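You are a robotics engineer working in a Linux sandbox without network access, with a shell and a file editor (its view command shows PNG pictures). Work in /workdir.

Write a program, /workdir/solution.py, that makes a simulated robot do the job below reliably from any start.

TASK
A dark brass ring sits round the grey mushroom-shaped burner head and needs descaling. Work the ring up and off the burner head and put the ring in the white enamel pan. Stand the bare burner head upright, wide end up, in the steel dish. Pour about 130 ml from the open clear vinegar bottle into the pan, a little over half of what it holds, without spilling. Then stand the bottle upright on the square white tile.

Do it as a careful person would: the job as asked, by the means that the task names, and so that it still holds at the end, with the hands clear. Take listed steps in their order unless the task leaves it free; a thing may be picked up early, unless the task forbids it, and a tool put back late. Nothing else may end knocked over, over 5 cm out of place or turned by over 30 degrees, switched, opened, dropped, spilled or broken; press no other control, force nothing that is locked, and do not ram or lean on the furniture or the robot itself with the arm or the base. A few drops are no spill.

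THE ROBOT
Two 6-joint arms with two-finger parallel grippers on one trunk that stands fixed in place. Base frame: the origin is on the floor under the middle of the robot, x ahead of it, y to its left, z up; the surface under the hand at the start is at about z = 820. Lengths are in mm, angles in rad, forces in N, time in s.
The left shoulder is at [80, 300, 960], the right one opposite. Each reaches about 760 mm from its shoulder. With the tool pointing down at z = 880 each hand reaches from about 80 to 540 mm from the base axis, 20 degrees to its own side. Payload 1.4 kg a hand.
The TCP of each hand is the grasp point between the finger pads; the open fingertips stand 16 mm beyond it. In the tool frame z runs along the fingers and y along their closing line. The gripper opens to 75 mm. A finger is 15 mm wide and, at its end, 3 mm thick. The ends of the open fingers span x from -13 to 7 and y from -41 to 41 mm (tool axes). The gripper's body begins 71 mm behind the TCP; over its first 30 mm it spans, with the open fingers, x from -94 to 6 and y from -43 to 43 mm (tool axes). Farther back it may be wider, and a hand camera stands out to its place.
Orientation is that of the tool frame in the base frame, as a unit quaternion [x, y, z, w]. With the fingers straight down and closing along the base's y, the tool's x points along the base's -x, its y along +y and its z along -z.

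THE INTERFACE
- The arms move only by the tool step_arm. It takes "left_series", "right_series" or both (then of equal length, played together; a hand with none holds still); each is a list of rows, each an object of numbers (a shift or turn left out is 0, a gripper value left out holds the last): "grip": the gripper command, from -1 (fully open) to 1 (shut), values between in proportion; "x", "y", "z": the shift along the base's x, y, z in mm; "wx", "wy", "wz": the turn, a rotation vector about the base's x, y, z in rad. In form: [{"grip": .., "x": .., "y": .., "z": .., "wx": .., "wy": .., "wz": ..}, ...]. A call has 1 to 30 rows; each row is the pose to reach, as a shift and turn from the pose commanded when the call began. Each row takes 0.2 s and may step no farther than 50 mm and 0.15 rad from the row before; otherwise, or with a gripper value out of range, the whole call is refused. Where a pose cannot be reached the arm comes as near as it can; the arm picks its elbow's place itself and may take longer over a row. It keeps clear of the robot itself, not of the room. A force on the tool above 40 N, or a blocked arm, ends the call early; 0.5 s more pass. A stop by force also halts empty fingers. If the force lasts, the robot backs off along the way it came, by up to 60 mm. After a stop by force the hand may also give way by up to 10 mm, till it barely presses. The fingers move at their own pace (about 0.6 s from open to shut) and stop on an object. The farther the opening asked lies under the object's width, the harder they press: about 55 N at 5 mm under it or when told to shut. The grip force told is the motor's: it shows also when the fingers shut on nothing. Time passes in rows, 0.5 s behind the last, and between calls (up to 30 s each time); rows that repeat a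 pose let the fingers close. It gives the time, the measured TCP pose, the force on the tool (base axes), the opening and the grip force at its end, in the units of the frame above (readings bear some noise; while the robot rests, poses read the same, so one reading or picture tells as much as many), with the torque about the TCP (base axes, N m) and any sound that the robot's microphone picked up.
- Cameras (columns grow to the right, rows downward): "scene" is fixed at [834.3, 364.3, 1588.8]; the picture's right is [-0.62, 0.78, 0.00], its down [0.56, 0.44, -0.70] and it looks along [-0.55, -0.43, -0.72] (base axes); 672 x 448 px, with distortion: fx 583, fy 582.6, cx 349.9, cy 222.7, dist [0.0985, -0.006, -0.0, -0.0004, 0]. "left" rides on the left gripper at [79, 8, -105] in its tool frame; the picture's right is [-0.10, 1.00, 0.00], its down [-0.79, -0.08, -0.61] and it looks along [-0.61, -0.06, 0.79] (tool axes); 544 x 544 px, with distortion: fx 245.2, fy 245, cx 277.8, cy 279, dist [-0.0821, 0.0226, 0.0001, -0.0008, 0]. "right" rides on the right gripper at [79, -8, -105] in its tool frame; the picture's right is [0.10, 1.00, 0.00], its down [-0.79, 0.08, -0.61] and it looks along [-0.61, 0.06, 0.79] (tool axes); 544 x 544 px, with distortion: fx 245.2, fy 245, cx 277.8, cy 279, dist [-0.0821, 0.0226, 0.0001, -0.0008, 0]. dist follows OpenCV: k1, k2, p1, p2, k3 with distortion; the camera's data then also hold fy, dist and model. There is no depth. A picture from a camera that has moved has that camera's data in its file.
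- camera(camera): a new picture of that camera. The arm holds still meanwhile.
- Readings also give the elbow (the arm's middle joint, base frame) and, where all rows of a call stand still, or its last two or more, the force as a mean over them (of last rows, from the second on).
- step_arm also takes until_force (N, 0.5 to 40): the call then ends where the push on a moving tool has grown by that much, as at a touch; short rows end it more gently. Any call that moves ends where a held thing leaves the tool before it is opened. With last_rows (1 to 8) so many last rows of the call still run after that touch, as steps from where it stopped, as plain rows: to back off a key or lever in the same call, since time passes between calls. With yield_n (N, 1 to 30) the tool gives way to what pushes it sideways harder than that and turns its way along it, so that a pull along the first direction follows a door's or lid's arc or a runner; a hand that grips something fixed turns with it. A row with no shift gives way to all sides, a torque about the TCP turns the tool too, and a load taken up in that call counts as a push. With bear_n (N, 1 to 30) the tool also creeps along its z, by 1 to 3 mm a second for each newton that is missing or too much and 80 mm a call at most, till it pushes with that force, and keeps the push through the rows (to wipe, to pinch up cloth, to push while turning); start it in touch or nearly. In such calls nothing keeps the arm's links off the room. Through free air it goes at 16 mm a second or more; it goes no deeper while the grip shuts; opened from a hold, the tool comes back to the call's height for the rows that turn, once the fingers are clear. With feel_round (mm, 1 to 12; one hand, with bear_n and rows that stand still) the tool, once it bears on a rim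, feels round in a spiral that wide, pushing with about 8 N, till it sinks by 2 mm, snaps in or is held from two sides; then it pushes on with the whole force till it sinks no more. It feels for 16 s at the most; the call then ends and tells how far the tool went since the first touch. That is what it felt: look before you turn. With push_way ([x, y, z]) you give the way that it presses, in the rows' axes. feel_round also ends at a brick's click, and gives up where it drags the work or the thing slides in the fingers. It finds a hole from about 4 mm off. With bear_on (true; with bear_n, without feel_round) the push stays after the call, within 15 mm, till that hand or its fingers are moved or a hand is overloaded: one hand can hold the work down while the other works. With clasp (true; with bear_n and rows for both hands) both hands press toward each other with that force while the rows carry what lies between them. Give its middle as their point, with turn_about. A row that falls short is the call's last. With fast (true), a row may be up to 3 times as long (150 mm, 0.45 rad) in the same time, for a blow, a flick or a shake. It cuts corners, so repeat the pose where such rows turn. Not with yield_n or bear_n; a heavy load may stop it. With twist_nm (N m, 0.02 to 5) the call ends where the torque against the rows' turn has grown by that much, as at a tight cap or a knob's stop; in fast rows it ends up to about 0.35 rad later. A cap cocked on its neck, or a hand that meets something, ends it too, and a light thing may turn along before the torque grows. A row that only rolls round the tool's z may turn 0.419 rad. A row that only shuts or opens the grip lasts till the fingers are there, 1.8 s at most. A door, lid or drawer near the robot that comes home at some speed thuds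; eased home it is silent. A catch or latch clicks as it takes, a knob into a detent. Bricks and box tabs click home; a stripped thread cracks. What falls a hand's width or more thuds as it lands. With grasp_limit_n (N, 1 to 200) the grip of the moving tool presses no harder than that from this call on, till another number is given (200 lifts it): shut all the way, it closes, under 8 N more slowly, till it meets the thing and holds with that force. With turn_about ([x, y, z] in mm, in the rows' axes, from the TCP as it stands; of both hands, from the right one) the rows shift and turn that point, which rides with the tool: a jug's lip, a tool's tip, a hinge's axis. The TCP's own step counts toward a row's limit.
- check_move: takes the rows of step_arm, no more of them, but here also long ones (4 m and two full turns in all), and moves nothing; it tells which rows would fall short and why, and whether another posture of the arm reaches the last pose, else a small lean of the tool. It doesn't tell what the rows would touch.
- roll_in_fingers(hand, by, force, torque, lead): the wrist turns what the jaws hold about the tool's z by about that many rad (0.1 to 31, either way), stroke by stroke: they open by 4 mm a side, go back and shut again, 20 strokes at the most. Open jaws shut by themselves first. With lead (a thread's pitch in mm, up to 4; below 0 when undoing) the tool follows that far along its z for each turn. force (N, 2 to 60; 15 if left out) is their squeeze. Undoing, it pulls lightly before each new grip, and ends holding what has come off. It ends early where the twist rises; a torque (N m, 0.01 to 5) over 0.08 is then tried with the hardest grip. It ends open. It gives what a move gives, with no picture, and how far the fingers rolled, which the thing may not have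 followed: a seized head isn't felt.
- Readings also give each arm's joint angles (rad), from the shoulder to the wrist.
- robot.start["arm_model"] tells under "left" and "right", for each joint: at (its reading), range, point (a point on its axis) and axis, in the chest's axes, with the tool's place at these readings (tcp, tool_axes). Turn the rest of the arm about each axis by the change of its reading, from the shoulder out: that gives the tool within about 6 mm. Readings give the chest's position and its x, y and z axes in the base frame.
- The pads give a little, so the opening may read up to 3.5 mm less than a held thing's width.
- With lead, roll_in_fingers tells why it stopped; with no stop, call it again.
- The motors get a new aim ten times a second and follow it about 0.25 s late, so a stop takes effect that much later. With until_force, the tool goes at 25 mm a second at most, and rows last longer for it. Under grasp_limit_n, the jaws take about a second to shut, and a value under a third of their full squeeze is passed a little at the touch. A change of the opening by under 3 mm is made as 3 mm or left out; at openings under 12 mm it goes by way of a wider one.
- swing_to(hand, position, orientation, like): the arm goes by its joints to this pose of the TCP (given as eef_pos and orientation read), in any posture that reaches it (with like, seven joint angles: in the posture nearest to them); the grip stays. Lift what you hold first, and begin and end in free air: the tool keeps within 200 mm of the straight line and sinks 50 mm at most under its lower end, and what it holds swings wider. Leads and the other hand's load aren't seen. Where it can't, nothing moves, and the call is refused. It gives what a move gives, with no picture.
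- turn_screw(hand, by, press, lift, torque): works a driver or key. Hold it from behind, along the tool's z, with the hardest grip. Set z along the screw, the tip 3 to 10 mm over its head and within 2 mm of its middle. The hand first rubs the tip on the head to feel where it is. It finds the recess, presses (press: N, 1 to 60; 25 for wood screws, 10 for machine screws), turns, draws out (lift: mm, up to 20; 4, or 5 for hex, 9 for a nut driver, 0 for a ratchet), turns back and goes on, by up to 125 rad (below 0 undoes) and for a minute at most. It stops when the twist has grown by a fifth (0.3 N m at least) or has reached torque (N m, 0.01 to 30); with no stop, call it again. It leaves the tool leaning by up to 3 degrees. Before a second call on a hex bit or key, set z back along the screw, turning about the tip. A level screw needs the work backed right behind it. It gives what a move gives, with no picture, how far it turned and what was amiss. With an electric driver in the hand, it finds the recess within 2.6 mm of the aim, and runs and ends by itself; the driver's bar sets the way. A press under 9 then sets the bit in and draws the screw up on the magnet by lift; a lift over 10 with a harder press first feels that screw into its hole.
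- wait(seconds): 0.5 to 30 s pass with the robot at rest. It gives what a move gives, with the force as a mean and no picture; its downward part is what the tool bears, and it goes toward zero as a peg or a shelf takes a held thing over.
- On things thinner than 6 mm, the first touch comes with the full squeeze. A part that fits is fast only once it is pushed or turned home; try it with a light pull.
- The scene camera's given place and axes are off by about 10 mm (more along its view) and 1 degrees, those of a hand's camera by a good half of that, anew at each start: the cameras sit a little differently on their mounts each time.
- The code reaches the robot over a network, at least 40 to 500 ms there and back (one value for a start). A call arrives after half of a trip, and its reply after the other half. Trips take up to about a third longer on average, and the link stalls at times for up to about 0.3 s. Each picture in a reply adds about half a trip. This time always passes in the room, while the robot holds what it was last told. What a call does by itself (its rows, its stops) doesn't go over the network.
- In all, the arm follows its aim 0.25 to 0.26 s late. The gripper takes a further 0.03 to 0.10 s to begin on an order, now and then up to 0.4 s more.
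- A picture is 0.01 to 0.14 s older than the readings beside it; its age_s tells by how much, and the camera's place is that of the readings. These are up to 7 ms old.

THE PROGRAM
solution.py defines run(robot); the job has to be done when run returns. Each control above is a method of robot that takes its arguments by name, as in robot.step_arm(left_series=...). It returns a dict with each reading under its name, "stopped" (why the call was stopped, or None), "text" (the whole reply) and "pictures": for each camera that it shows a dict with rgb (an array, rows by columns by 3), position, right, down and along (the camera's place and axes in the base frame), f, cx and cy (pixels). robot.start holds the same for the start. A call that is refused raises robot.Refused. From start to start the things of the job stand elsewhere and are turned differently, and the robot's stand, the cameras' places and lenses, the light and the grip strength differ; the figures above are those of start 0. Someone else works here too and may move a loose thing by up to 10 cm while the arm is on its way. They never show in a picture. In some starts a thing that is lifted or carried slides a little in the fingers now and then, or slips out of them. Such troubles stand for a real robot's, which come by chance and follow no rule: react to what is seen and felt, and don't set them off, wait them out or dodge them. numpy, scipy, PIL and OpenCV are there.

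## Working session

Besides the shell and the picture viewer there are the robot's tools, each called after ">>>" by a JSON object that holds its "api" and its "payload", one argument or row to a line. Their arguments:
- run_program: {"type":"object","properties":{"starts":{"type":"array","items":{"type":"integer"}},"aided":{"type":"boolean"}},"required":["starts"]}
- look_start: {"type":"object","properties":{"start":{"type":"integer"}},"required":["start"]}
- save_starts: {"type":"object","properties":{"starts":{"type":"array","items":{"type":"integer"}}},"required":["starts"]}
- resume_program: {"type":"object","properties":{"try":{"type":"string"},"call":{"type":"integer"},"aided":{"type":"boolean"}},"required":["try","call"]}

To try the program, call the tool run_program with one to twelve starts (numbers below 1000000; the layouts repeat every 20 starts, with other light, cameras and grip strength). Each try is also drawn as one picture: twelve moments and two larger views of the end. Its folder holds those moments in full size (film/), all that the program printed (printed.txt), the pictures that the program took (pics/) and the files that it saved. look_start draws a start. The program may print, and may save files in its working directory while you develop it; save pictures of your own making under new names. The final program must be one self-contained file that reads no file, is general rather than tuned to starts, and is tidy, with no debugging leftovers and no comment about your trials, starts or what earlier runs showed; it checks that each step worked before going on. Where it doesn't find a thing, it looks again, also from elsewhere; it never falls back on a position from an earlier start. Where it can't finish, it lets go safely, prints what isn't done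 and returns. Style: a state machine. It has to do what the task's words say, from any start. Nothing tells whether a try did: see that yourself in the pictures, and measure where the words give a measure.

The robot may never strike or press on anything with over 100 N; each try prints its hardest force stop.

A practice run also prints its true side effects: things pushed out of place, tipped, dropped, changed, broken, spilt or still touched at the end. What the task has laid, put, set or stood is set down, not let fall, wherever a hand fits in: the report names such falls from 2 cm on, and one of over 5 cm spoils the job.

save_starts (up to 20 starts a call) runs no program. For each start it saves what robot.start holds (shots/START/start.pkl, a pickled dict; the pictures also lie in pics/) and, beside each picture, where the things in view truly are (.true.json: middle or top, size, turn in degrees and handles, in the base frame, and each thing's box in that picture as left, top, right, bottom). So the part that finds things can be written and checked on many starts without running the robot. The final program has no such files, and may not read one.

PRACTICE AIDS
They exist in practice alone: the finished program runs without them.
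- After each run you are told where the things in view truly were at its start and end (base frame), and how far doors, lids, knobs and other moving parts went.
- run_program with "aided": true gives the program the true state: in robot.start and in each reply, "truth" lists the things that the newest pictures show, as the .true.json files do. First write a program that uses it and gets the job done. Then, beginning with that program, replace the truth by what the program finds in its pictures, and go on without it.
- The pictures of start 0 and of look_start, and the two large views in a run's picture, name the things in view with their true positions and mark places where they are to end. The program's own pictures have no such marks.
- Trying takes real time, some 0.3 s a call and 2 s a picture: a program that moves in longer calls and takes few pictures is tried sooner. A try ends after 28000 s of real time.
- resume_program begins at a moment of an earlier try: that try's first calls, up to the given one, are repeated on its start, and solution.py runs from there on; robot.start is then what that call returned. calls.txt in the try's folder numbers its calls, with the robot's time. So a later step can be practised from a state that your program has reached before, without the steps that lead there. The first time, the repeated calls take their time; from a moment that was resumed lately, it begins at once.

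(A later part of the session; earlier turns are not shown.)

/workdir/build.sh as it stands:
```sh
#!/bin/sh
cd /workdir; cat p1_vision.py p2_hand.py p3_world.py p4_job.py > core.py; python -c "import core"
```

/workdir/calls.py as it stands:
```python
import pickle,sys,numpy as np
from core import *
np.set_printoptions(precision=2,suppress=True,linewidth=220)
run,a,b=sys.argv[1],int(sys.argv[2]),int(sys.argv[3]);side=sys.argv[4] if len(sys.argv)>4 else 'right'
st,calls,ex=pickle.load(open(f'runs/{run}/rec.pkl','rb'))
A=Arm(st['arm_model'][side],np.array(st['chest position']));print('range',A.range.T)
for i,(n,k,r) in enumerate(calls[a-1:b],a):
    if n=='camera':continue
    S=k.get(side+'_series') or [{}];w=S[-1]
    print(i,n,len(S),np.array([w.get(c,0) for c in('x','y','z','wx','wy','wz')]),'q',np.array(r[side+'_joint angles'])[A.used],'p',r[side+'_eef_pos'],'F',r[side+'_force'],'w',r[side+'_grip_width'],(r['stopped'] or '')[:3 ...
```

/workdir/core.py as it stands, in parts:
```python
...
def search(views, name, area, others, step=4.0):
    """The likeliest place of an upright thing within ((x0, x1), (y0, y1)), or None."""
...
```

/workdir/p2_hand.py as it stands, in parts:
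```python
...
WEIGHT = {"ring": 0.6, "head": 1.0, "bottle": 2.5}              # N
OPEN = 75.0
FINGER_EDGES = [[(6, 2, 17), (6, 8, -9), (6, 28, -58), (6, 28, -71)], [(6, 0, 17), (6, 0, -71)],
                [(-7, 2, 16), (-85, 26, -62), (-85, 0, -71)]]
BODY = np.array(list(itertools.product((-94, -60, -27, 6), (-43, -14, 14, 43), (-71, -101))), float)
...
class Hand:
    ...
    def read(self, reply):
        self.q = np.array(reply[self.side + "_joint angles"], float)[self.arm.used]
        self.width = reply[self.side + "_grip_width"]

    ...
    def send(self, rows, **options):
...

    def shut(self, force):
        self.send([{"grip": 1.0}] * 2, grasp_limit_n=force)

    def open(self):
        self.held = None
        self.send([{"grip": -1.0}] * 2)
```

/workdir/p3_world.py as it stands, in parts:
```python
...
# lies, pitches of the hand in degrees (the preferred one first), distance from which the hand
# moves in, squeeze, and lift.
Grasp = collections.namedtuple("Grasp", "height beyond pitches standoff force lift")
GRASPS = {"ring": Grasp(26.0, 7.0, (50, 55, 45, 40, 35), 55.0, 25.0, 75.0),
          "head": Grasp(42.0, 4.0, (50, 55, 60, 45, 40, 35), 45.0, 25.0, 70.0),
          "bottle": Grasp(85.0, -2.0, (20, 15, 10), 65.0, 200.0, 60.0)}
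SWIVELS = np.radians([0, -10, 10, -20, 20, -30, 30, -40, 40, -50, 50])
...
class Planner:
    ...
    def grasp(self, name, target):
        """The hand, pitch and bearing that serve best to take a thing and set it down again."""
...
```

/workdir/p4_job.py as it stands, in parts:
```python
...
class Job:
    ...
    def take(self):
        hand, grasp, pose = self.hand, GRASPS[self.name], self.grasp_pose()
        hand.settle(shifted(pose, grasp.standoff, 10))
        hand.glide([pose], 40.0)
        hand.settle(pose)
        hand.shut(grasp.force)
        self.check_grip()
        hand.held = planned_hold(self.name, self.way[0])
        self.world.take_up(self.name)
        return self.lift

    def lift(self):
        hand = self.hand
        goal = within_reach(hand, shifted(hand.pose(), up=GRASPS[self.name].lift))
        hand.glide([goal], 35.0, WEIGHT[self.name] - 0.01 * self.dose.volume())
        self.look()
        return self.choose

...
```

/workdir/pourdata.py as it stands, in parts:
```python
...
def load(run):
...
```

```bash
cd /workdir; python3 calls.py 009_start25 58 63 left | cut -c1-200; python3 calls.py 009_start23 56 63 right| cut -c1-200; python3 - <<'EOF'
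import pickle
for s,i in ((25,60),(23,61)):
    st,calls,ex=pickle.load(open(f'/workdir/runs/009_start{s}/rec.pkl','rb'))
    n,k,r=calls[i-1];print([l for l in r['text'].split('\n') if 'grasp_force' in l or 'sound' in l.lower() or 'heard' in l.lower()], [k for k in r if k not in calls[3][2] ][:0], [ (k,v) for k,v in r.items() if 'sound' in k])
    print([l for l in calls[i-2][2]['text'].split('\n') if 'grasp_force' in l],[l for l in calls[i-5][2]['text'].split('\n') if 'grasp_force' in l])
EOF
python3 rec.py 009_start25 64 65 66; cp v/a.png v/b.png; python3 rec.py 009_start23 65 66 67; python3 -c "
import cv2,numpy as np
cv2.imwrite('v/a.png',np.vstack([cv2.imread('v/b.png'),cv2.imread('v/a.png')]))"
```

```text
range [[-2.58 -1.54  0.46 -1.54  0.03 -2.06]
 [ 3.02  2.06  3.05  1.54  3.11  2.06]]
58 step_arm 2 [-4.53 -0.71  0.1  -0.    0.02 -0.01] q [0.57 0.9  1.11 0.54 1.8  0.32] p [553.9, 9.1, 854.0] F [-2.6, 1.2, -0.4] w 75.0 
59 step_arm 2 [0 0 0 0 0 0] q [0.57 0.89 1.11 0.54 1.8  0.33] p [554.1, 8.9, 854.3] F [2.3, -1.7, 0.2] w 47.1 
60 step_arm 12 [ 2.56 -1.09 70.5  -0.01 -0.01 -0.  ] q [0.57 0.88 0.88 0.78 1.79 0.32] p [556.1, 6.8, 920.5] F [8.7, -6.7, 2.3] w 27.9 stopped in row 11 (left hand):
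61 step_arm 2 [0 0 0 0 0 0] q [0.58 0.88 0.89 0.78 1.79 0.32] p [555.3, 6.7, 919.1] F [0.5, 0.8, 0.1] w 75.0 
62 step_arm 10 [-12.28   1.05  67.45  -0.    -0.05  -0.  ] q [0.59 0.82 0.78 0.93 1.82 0.32] p [543.1, 10.0, 974.4] F [4.7, -2.6, -0.1] w 75.0 
63 step_arm 13 [-178.33  218.68   63.86    0.      0.14   -0.25] q [ 0.17 -0.13  1.72  1.03  1.41 -0.21] p [366.7, 227.7, 1048.2] F [3.4, -2.1, 2.7] w 75.0 
range [[-2.58 -1.54  0.46 -1.54  0.03 -2.06]
 [ 3.02  2.06  3.05  1.54  3.11  2.06]]
56 step_arm 2 [0 0 0 0 0 0] q [0.56 0.79 1.29 0.35 1.64 0.21] p [547.6, 1.8, 867.2] F [-4.6, -3.2, 1.0] w 47.5 
57 step_arm 12 [ 3.39  1.17 87.58  0.02 -0.03 -0.  ] q [0.56 0.75 1.11 0.59 1.63 0.21] p [545.2, 0.4, 927.0] F [0.6, 0.7, -4.3] w 47.5 
61 step_arm 10 [-57.64 137.44 -11.49  -0.    -0.02   0.41] q [0.77 0.95 0.73 0.69 1.52 0.07] p [495.8, 139.7, 941.1] F [8.8, 6.9, 1.9] w 11.5 stopped in row 10 (right hand)
62 step_arm 2 [0 0 0 0 0 0] q [0.77 0.95 0.73 0.69 1.52 0.07] p [496.1, 139.2, 940.6] F [-1.2, 0.4, 0.4] w 74.9 
63 step_arm 10 [-9.05 -9.49 69.24  0.04 -0.04  0.  ] q [0.77 0.88 0.65 0.82 1.52 0.06] p [488.1, 129.9, 1000.1] F [-1.2, -2.0, -2.6] w 74.9 
['left_grasp_force: 0.1', 'right_grasp_force: 0.0'] [] []
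['left_grasp_force: 21.6', 'right_grasp_force: 0.1'] ['left_grasp_force: 0.1', 'right_grasp_force: 0.1']
['left_grasp_force: 0.1', 'right_grasp_force: 0.0'] [] []
[] ['left_grasp_force: 0.1', 'right_grasp_force: 20.5']
```

View /workdir/v/a.png

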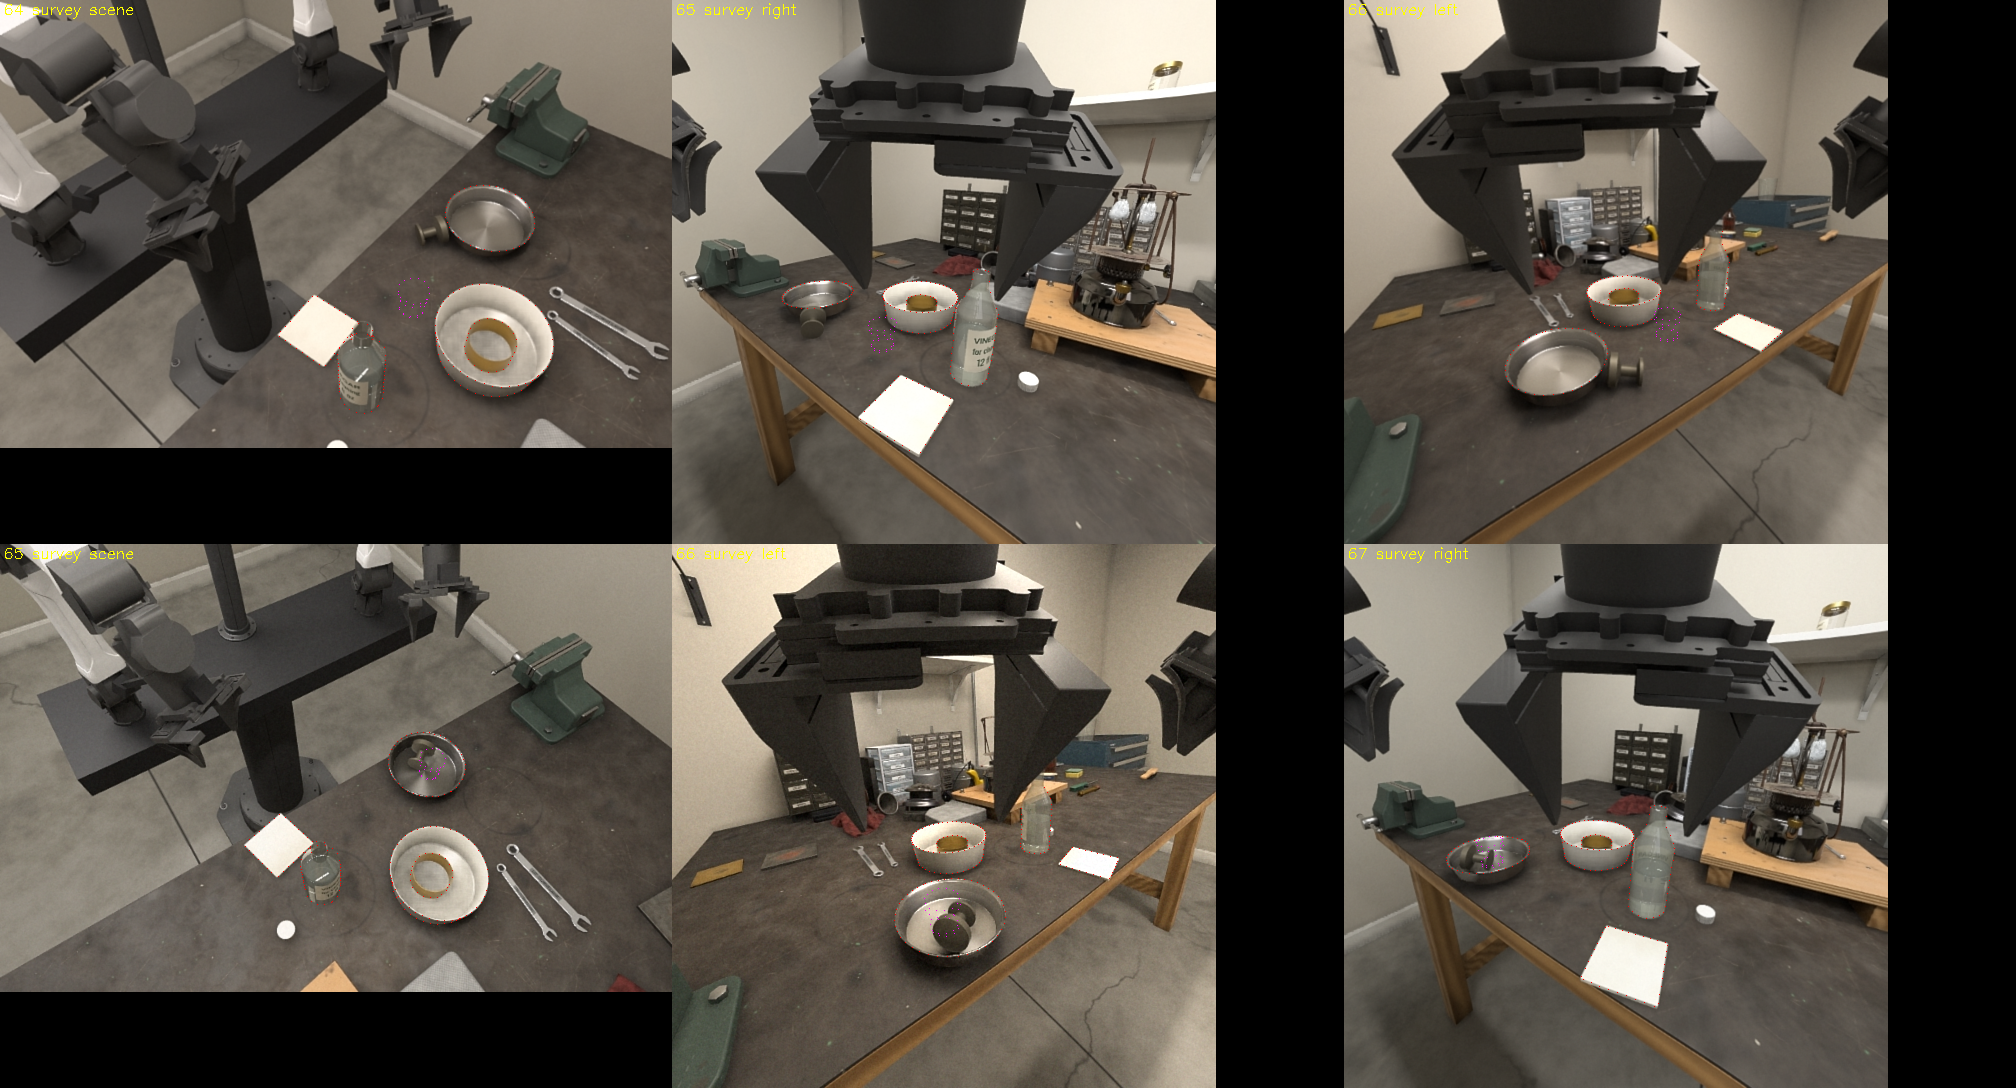

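```bash
cd /workdir; cat > holds.py <<'EOF'
import sys,re,glob
for run in sys.argv[1:]:
    o={}
    for l in open(f'{run}/log.txt'):
        m=re.search(r'hold (\w+) w (\S+) p \[\s*(\S+)\s+(\S+)\s+(\S+?)\s*\] axis (\S+)',l)
        if m:o.setdefault(m[1],[]).append('%.0f,%.0f,%.0f'%(float(m[3]),float(m[5]),float(m[6])))
    print(run[5:],' | '.join(k[0]+' '+' '.join(v) for k,v in o.items()))
EOF
python3 holds.py runs/00[689]_*; grep -h "grasp head\|grasp ring" runs/009*/log.txt | cut -d']' -f2 | tr '\n' ';'
```

```text
006_start1 r 16,26,50 16,25,49 | h 26,35,51 26,35,51 | b 79,26,19 79,29,21 78,32,23 79,30,22
006_start3 r 20,22,39 20,22,39 | h 26,37,50 26,38,50 | b 81,24,19 81,28,21 82,27,20 81,29,22
006_start7 r 17,28,50 18,27,49 | h 20,35,52 20,35,52 | b 82,26,18 82,30,21 82,28,20 82,26,19
006_start8 r 21,22,39 20,23,39 | h 22,35,50 22,35,51 | b 78,26,19 78,29,20 78,28,21 77,27,20
008_start20 r 15,25,49 15,25,49 | h 27,37,51 26,36,52 | b 80,26,19 81,26,20 82,26,20 80,27,22 83,24,24
008_start25 r 17,27,50 17,27,49 | h 23,33,53 24,35,53 | b 80,31,21 82,32,21 82,36,25 81,34,24 82,35,25 82,37,26 82,37,26 81,36,26 82,36,27 82,40,29 81,41,30 82,41,30 82,39,29 81,41,30 80,40,29 81,42,31 85,47,33
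008_start29 r 16,26,49 16,26,49 | h 23,40,55 23,41,55 | b 86,30,21 86,33,23 86,30,21 86,33,23 86,32,24
008_start33 r 22,21,40 21,22,40 | h 26,34,52 26,34,52 | b 81,25,19 81,29,22 81,27,22 82,28,22 80,27,22
009_start21 r 17,26,49 17,26,48 | h 29,35,50 29,35,50 | b 82,27,20 82,26,19 83,28,19 82,29,21 82,30,21
009_start22 r 18,26,49 18,25,48 | h 26,35,51 27,33,54 | b 81,25,18 81,28,21 81,29,21 81,28,22 81,26,19
009_start23 r 21,23,40 21,24,39 | h 27,35,52
009_start24 r 16,24,38 17,25,38 | h 27,37,50 27,37,50 | b 80,25,19 81,26,20 81,25,19 81,27,21 81,25,21
009_start25 r 17,28,50 18,26,50
009_start26 r 19,26,49 19,26,48 | h 26,34,50 26,35,50 | b 79,26,19 80,29,21 81,28,18 80,27,21 80,26,21
009_start27 r 20,26,49 20,25,48 | h 26,36,50 26,36,50 | b 81,24,18 80,28,22 81,28,22 81,24,19 80,26,20 80,24,18
009_start28 r 19,22,39 19,23,40 | h 26,35,50 26,33,52 | b 81,31,21 82,29,21 82,29,20 81,29,22 81,26,18
 grasp ring left 50 sw 20; grasp head left 50 sw 20; grasp head left 50 sw 50; grasp ring left 50 sw 20; grasp head left 50 sw 20; grasp ring right 40 sw 0; grasp head right 50 sw -10; grasp ring left 40 sw 10; grasp head left 50 sw 20; grasp ring right 50 sw -10; grasp head left 50 sw 20; grasp ring left 50 sw 10; grasp head left 50 sw 20; grasp ring right 50 sw -10; grasp head right 50 sw -10; grasp ring right 40 sw 0; grasp head left 50 sw 20;
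```

```bash
cd /workdir; cp solution.py dev_main.py; cat > solution.py <<'EOF'
import numpy as np
def run(robot):
    def say(tag,r):
        t=[t for t in r.get('truth',[]) if 'head' in t['name']][0]
        print(tag,r['clock'],np.round(np.array(t['centre'])-r['left_eef_pos']),t['tilt'],r['left_grip_width'],r['left_grasp_force'],r['stopped'])
        return r['stopped']
    say('shut',robot.step_arm(left_series=[{'grip':1.0}]*2,grasp_limit_n=25))
    for k in range(8):
        if say('up',robot.step_arm(left_series=[{'z':5.},{'z':10.}])):break
    for k in range(6):
        if say('side',robot.step_arm(left_series=[{'y':(-1)**k*8.*j} for j in range(1,6)])):break
EOF
```

```text
(no output)
```

>>> {"api": "resume_program", "payload": {
  "try": "009_start25",
  "call": 58,
  "aided": true
}}

```text
start 25: the program ran to its end; ended at 132 s after 13 calls; force stops 0; side effects: none; picture: runs/010_start25/film.png
truly, at the start (base frame, mm): brass collar middle [550.0, 0.0, 837.0], turned -90.0 degrees; enamel soaking pan middle [680.0, 10.0, 848.0], turned -90.0 degrees; stove burner head middle [550.0, 0.0, 845.0], turned -90.0 degrees; steel parts dish middle [558.0, 209.0, 841.0], turned -107.0 degrees; vinegar bottle middle [579.0, -163.0, 907.0], turned 75.0 degrees; glue drip tile middle [466.0, -130.0, 823.0], turned 4.0 degrees; vice screw bar middle [393.0, 480.0, 866.0], turned to 0.0 degrees (shut 0.0, open 200.0); vice jaw middle [468.0, 480.0, 890.0], slid to 0.0 (shut 0.0, open 80.0); vinegar bottle cap middle [610.0, -250.0, 827.0], turned -90.0 degrees; half-inch spanner middle [792.0, 170.0, 823.0], turned 1.0 degrees; three-eighths spanner middle [792.0, 120.0, 823.0], turned -6.0 degrees
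truly, at the end (base frame, mm): brass collar middle [683.0, 8.0, 841.0], turned -82.0 degrees; enamel soaking pan middle [680.0, 10.0, 848.0], turned -90.0 degrees; stove burner head middle [559.0, 15.0, 845.0], turned -94.0 degrees; steel parts dish middle [558.0, 209.0, 841.0], turned -107.0 degrees; vinegar bottle middle [579.0, -163.0, 907.0], turned 75.0 degrees; glue drip tile middle [466.0, -130.0, 823.0], turned 4.0 degrees; vinegar bottle cap middle [610.0, -250.0, 827.0], turned -90.0 degrees; three-eighths spanner middle [792.0, 120.0, 823.0], turned -6.0 degrees; half-inch spanner middle [792.0, 170.0, 823.0], turned 1.0 degrees; hard foam pad middle [880.0, -128.0, 840.0], turned -90.0 degrees; filler cap middle [763.0, -353.0, 968.0], turned -90.0 degrees; steel bench block middle [963.0, -46.0, 834.0], turned -49.0 degrees; stove knob middle [950.0, -171.0, 878.0], turned -69.0 degrees; hood nut middle [931.0, -222.0, 890.0], turned -90.0 degrees
truly, parts that move: vice screw bar turns from 0 (shut) to 200 (open) degrees: 0 at the start, 0 to 0 on the way, 0 at the end; vice jaw slides from 0 (shut) to 80 (open) mm: 0 at the start, 0 to 0 on the way, 0 at the end
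shut 112.2 [ -4.  -9. -10.] 0 47.1 22.5 None
up 113.5 [ -4.  -9. -10.] 0 47.1 22.5 None
up 114.7 [ -5.  -7. -10.] 2 47.1 22.0 None
up 115.9 [ -5.  -9. -10.] 2 47.1 21.8 None
up 117.1 [ -5.  -8. -10.] 2 47.1 22.0 None
up 118.3 [ -4.  -8. -10.] 2 47.1 21.4 None
up 121.1 [  6.   6. -63.] 0 9.1 0.1 stopped in row 2 (left hand): the held thing left the tool; the commanded pose is now the measured one
side 122.9 [  7. -34. -58.] 0 0.0 45.7 None
side 124.7 [  6.   4. -68.] 0 0.0 45.2 None
side 126.5 [  6. -33. -57.] 0 0.0 45.8 None
side 128.3 [  6.   5. -68.] 0 0.0 46.2 None
side 130.1 [  8. -33. -56.] 0 0.0 46.1 None
side 131.9 [  5.   5. -66.] 0 0.0 46.1 None
```

```bash
cd /workdir; cat > solution.py <<'EOF'
import numpy as np
def run(robot):
    def say(tag,r):
        t=[t for t in r.get('truth',[]) if 'head' in t['name']][0]
        print(tag,r['clock'],np.round(np.array(t['centre'])-r['left_eef_pos']),t['tilt'],r['left_grip_width'],r['left_grasp_force'],r['stopped'])
        return r['stopped']
    say('deep',robot.step_arm(left_series=[{'z':-8.,'x':2,'y':-1.5},{'z':-18.,'x':4,'y':-3}]))
    say('shut',robot.step_arm(left_series=[{'grip':1.0}]*2,grasp_limit_n=200))
    for k in range(10):
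        if say('up',robot.step_arm(left_series=[{'z':5.},{'z':10.}])):return
    for k in range(4):
        if say('side',robot.step_arm(left_series=[{'y':(-1)**k*8.*j} for j in range(1,6)])):break
EOF
```

```text
(no output)
```

>>> {"api": "resume_program", "payload": {
  "try": "009_start25",
  "call": 58,
  "aided": true
}}

```text
start 25: the program ran to its end; ended at 132 s after 16 calls; force stops 0; side effects: stove burner is still touched; picture: runs/011_start25/film.png
truly, at the start (base frame, mm): brass collar middle [550.0, 0.0, 837.0], turned -90.0 degrees; enamel soaking pan middle [680.0, 10.0, 848.0], turned -90.0 degrees; stove burner head middle [550.0, 0.0, 845.0], turned -90.0 degrees; steel parts dish middle [558.0, 209.0, 841.0], turned -107.0 degrees; vinegar bottle middle [579.0, -163.0, 907.0], turned 75.0 degrees; glue drip tile middle [466.0, -130.0, 823.0], turned 4.0 degrees; vice screw bar middle [393.0, 480.0, 866.0], turned to 0.0 degrees (shut 0.0, open 200.0); vice jaw middle [468.0, 480.0, 890.0], slid to 0.0 (shut 0.0, open 80.0); vinegar bottle cap middle [610.0, -250.0, 827.0], turned -90.0 degrees; half-inch spanner middle [792.0, 170.0, 823.0], turned 1.0 degrees; three-eighths spanner middle [792.0, 120.0, 823.0], turned -6.0 degrees
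truly, at the end (base frame, mm): brass collar middle [683.0, 8.0, 841.0], turned -82.0 degrees; enamel soaking pan middle [680.0, 10.0, 848.0], turned -90.0 degrees; stove burner head middle [547.0, 3.0, 936.0], turned -91.0 degrees; steel parts dish middle [558.0, 209.0, 841.0], turned -107.0 degrees; vinegar bottle middle [579.0, -163.0, 907.0], turned 75.0 degrees; glue drip tile middle [466.0, -130.0, 823.0], turned 4.0 degrees; vinegar bottle cap middle [610.0, -250.0, 827.0], turned -90.0 degrees; three-eighths spanner middle [792.0, 120.0, 823.0], turned -6.0 degrees; half-inch spanner middle [792.0, 170.0, 823.0], turned 1.0 degrees; hard foam pad middle [880.0, -128.0, 840.0], turned -90.0 degrees; filler cap middle [763.0, -353.0, 968.0], turned -90.0 degrees; steel bench block middle [963.0, -46.0, 834.0], turned -49.0 degrees; stove knob middle [950.0, -171.0, 878.0], turned -69.0 degrees; hood nut middle [931.0, -222.0, 890.0], turned -90.0 degrees
truly, parts that move: vice screw bar turns from 0 (shut) to 200 (open) degrees: 0 at the start, 0 to 0 on the way, 0 at the end; vice jaw slides from 0 (shut) to 80 (open) mm: 0 at the start, 0 to 0 on the way, 0 at the end
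deep 110.8 [-7. -7.  0.] 0 75.0 0.1 None
shut 112.8 [-8. -8.  1.] 0 46.0 59.5 None
up 114.0 [-7. -7.  0.] 0 46.0 59.9 None
up 115.2 [-6. -8.  0.] 2 46.0 59.5 None
up 116.4 [-8. -8.  0.] 2 46.0 60.3 None
up 117.6 [-8. -8.  0.] 3 46.0 60.1 None
up 118.8 [-8. -8.  0.] 3 46.0 60.3 None
up 120.0 [-7. -8.  0.] 3 46.0 59.7 None
up 121.3 [-7. -7. -0.] 3 46.0 60.0 None
up 122.5 [-8. -8. -0.] 3 46.0 60.0 None
up 123.7 [-7. -8. -1.] 3 46.0 59.6 None
up 124.9 [-7. -7. -0.] 2 46.0 60.0 None
side 126.7 [-7. -8.  1.] 2 46.0 59.3 None
side 128.5 [-7. -6.  1.] 1 46.0 59.9 None
side 130.3 [-7. -8.  0.] 2 46.0 59.4 None
side 132.2 [-7. -6.  1.] 1 46.0 59.7 None
```

```bash
cd /workdir; cat > solution.py <<'EOF'
import numpy as np
def run(robot):
    def say(tag,r):
        t=[t for t in r.get('truth',[]) if 'head' in t['name']][0]
        print(tag,r['clock'],np.round(np.array(t['centre'])-r['left_eef_pos']),t['tilt'],r['left_grip_width'],r['left_grasp_force'],r['stopped'] and 'STOP')
        return r['stopped']
    def move(z,n=10):return robot.step_arm(left_series=[{'z':z*(k+1)/n} for k in range(n)])
    for deep,force in((0,200),(0,200),(1,25),(1,25),(0,25),(0,25)):
        print('--',deep,force)
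        if deep:move(-12,3)
        say('shut',robot.step_arm(left_series=[{'grip':1.0}]*2,grasp_limit_n=force))
        if say('up',move(90,15)) or say('down',move(-90,15)):return
        robot.step_arm(left_series=[{'grip':-1.0}]*2)
        if deep:move(12,3)
EOF
```

```text
(no output)
```

>>> {"api": "resume_program", "payload": {
  "try": "009_start25",
  "call": 58,
  "aided": true
}}

```text
start 25: the program ran to its end; ended at 179 s after 26 calls; force stops 0; side effects: none; picture: runs/012_start25/film.png
truly, at the start (base frame, mm): brass collar middle [550.0, 0.0, 837.0], turned -90.0 degrees; enamel soaking pan middle [680.0, 10.0, 848.0], turned -90.0 degrees; stove burner head middle [550.0, 0.0, 845.0], turned -90.0 degrees; steel parts dish middle [558.0, 209.0, 841.0], turned -107.0 degrees; vinegar bottle middle [579.0, -163.0, 907.0], turned 75.0 degrees; glue drip tile middle [466.0, -130.0, 823.0], turned 4.0 degrees; vice screw bar middle [393.0, 480.0, 866.0], turned to 0.0 degrees (shut 0.0, open 200.0); vice jaw middle [468.0, 480.0, 890.0], slid to 0.0 (shut 0.0, open 80.0); vinegar bottle cap middle [610.0, -250.0, 827.0], turned -90.0 degrees; half-inch spanner middle [792.0, 170.0, 823.0], turned 1.0 degrees; three-eighths spanner middle [792.0, 120.0, 823.0], turned -6.0 degrees
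truly, at the end (base frame, mm): brass collar middle [683.0, 8.0, 841.0], turned -82.0 degrees; enamel soaking pan middle [680.0, 10.0, 848.0], turned -90.0 degrees; stove burner head middle [556.0, -2.0, 845.0], turned -88.0 degrees; steel parts dish middle [558.0, 209.0, 841.0], turned -107.0 degrees; vinegar bottle middle [579.0, -163.0, 907.0], turned 75.0 degrees; glue drip tile middle [466.0, -130.0, 823.0], turned 4.0 degrees; vinegar bottle cap middle [610.0, -250.0, 827.0], turned -90.0 degrees; three-eighths spanner middle [792.0, 120.0, 823.0], turned -6.0 degrees; half-inch spanner middle [792.0, 170.0, 823.0], turned 1.0 degrees; hard foam pad middle [880.0, -128.0, 840.0], turned -90.0 degrees; filler cap middle [763.0, -353.0, 968.0], turned -90.0 degrees; steel bench block middle [963.0, -46.0, 834.0], turned -49.0 degrees; stove knob middle [950.0, -171.0, 878.0], turned -69.0 degrees; hood nut middle [931.0, -222.0, 890.0], turned -90.0 degrees
truly, parts that move: vice screw bar turns from 0 (shut) to 200 (open) degrees: 0 at the start, 0 to 0 on the way, 0 at the end; vice jaw slides from 0 (shut) to 80 (open) mm: 0 at the start, 0 to 0 on the way, 0 at the end
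-- 0 200
shut 111.6 [ -4.  -9. -10.] 0 46.8 60.4 None
up 115.4 [ -5.  -9. -10.] 2 46.8 60.4 None
down 119.2 [-4. -9. -9.] 1 46.8 60.3 None
-- 0 200
shut 122.5 [ -6.  -7. -16.] 0 46.7 59.4 None
up 126.3 [ -7.  -7. -16.] 2 46.7 60.1 None
down 130.2 [ -6.  -8. -16.] 0 46.7 60.3 None
-- 1 25
shut 135.6 [-10.  -7.  -6.] 0 47.1 22.9 None
up 139.4 [-12.  -7.  -7.] 3 47.1 23.2 None
down 143.2 [-11.  -7.  -7.] 1 47.1 23.6 None
-- 1 25
shut 150.1 [-11.  -8.  -2.] 0 46.1 23.4 None
up 153.9 [-11.  -6.  -3.] 3 46.1 22.4 None
down 157.7 [-10.  -7.  -2.] 1 46.1 22.9 None
-- 0 25
shut 163.1 [-13.  -7.  -8.] 0 47.1 22.5 None
up 166.9 [-13.  -6.  -9.] 2 47.1 22.8 None
down 170.8 [-12.  -7.  -8.] 0 47.1 23.2 None
-- 0 25
shut 174.8 [-16.  -6. -15.] 0 46.4 20.0 None
up 179.2 [  2. -12. -75.] 0 7.9 0.2 STOP
```

```bash
cd /workdir; cp dev_main.py solution.py; python3 - <<'EOF'
s=open('p3_world.py').read()
s=s.replace('''# moves in, squeeze, and lift.
Grasp = collections.namedtuple("Grasp", "height beyond pitches standoff force lift")''','''# moves in, and lift.
Grasp = collections.namedtuple("Grasp", "height beyond pitches standoff lift")''')
s=s.replace("55.0, 25.0, 75.0)","55.0, 75.0)").replace('''Grasp(42.0, 4.0, (50, 55, 60, 45, 40, 35), 45.0, 25.0, 70.0)''','''Grasp(33.0, 2.0, (50, 55, 60, 45, 40, 35), 50.0, 55.0)''').replace("65.0, 200.0, 60.0)","65.0, 60.0)")
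open('p3_world.py','w').write(s)
s=open('p2_hand.py').read()
s=s.replace('''    def shut(self, force):
        self.send([{"grip": 1.0}] * 2, grasp_limit_n=force)''','''    def shut(self):
        self.send([{"grip": 1.0}] * 2, grasp_limit_n=SQUEEZE)''')
s=s.replace("OPEN = 75.0\n","OPEN = 75.0\nSQUEEZE = 80.0          # N; under a limit the fingers close gently\n")
open('p2_hand.py','w').write(s)
s=open('p4_job.py').read()
s=s.replace("hand.shut(grasp.force)","hand.shut()")
open('p4_job.py','w').write(s)
EOF
./build.sh
cat > summ.py <<'EOF'
import sys,re,numpy as np
for run in sys.argv[1:]:
    L=open(f'{run}/log.txt').read().split('\n');st=[l.split()[3] for l in L if ' == ' in l]
    extra={s:st.count(s)-n for s,n in dict(survey=1,approach=3,take=3,bring_bottle=1,tip_bottle=1,carry=3,set_down=3,recover=0).items() if st.count(s)!=n}
    dbt=[(l.split()[0][1:],''.join(m[0] for m in re.findall(r'(\w+)\?',l))) for l in L if ' look ' in l and '?' in l]
    first=[len(l.split('|'))*('look s ' in l and ':' in l) if 'look s ' in l else len(l.split('|')) for l in L if ' look ' in l][:3]
    tips=[re.search(r'lead (\d+) room (\S+)',l).groups() for l in L if '  tip ' in l]
    dose=[l for l in L if 'dose' in l]
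    print(run[5:],'found',first,extra,'doubt',dbt[:6],'lead',max([int(t[0]) for t in tips] or [0]),'room',min([int(t[1]) for t in tips] or [0]),dose and dose[-1].split('dose')[1],L[-2].split(']')[1])
    for l in L:
        if 'TROUBLE' in l or 'SOUND' in l or 'EXC' in l:print('    ',l[:130])
EOF
python3 summ.py runs/009_start2[124678] runs/008_start{20,29,33}; grep "  tip " runs/009_start24/log.txt
```

```text
009_start21 found [2, 6, 6] {'approach': 1} doubt [] lead 31 room 36  tilt 93.6 true 92 rise 4.6 onsets [85.5 85.  84.5] vol 126  cpu 47
009_start22 found [2, 6, 6] {} doubt [] lead 28 room 28  tilt 93.2 true 93 rise 5.7 onsets [85.  82.7 82.8] vol 137  cpu 45
009_start24 found [2, 6, 6] {} doubt [] lead 30 room 29  tilt 94.3 true 93 rise 4.7 onsets [85.6 85.3 84.8 85.2] vol 135  cpu 48
009_start26 found [2, 6, 6] {} doubt [] lead 32 room 24  tilt 94.0 true 92 rise 4.7 onsets [85.6 85.7 84.6 84.8] vol 132  cpu 43
009_start27 found [1, 6, 6] {'bring_bottle': 1} doubt [] lead 24 room 37  tilt 92.7 true 93 rise 5.4 onsets [83.6 82.7 82.6] vol 135  cpu 43
009_start28 found [2, 6, 6] {} doubt [] lead 31 room 29  tilt 92.5 true 92 rise 4.9 onsets [83.6 83.4 83.1] vol 128  cpu 47
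008_start20 found [2, 6, 6] {} doubt [] lead 0 room 0  tilt 93.8 true 92 rise 4.6 onsets [85.5 84.6 84.7] vol 134  cpu 40
008_start29 found [2, 6, 6] {} doubt [] lead 0 room 0  tilt 92.5 true 91 rise 4.9 onsets [84.5 82.6 83.1] vol 131  cpu 42
008_start33 found [2, 6, 6] {} doubt [] lead 0 room 0  tilt 92.2 true 92 rise 5.5 onsets [83.1 82.8 82.1] vol 133  cpu 43
[107 181s]   tip 68.0 -> 67.4 err [ 1.1 -0.2 -7.9] [-0.2  0.3 -0.1] lead 30 room 38
[113 189s]   tip 74.0 -> 73.9 err [-2.6  2.8 -6.1] [-0.5  1.1  0.4] lead 26 room 39
[116 194s]   tip 79.9 -> 80.1 err [-2.1  2.9 -1.3] [-0.3  0.5  0.3] lead 22 room 37
[119 200s]   tip 86.1 -> 86.4 err [-2.6  1.9 -0.4] [-0.3  0.6  0.2] lead 21 room 34
[122 207s]   tip 89.8 -> 89.9 err [-2.5  2.9  4. ] [-0.   0.   0.7] lead 16 room 32
[125 214s]   tip 92.3 -> 92.2 err [-1.4  1.5  7.5] [ 0.2 -0.5  0.4] lead 13 room 31
[128 220s]   tip 93.3 -> 93.3 err [-1.4  1.5 10.3] [ 0.3 -0.7  0.1] lead 10 room 29
[131 226s]   tip 94.0 -> 94.3 err [-0.6  1.8 13. ] [ 0.5 -1.   0.4] lead 7 room 30
[134 234s]   tip 68.0 -> 67.9 err [ 0.7  1.5 -6.4] [-0.  0. -0.] lead 28 room 41
[136 243s]   tip 0.0 -> 0.3 err [-0.6  0.2 -0.9] [0.1 0.4 0.2] lead 24 room 35
```

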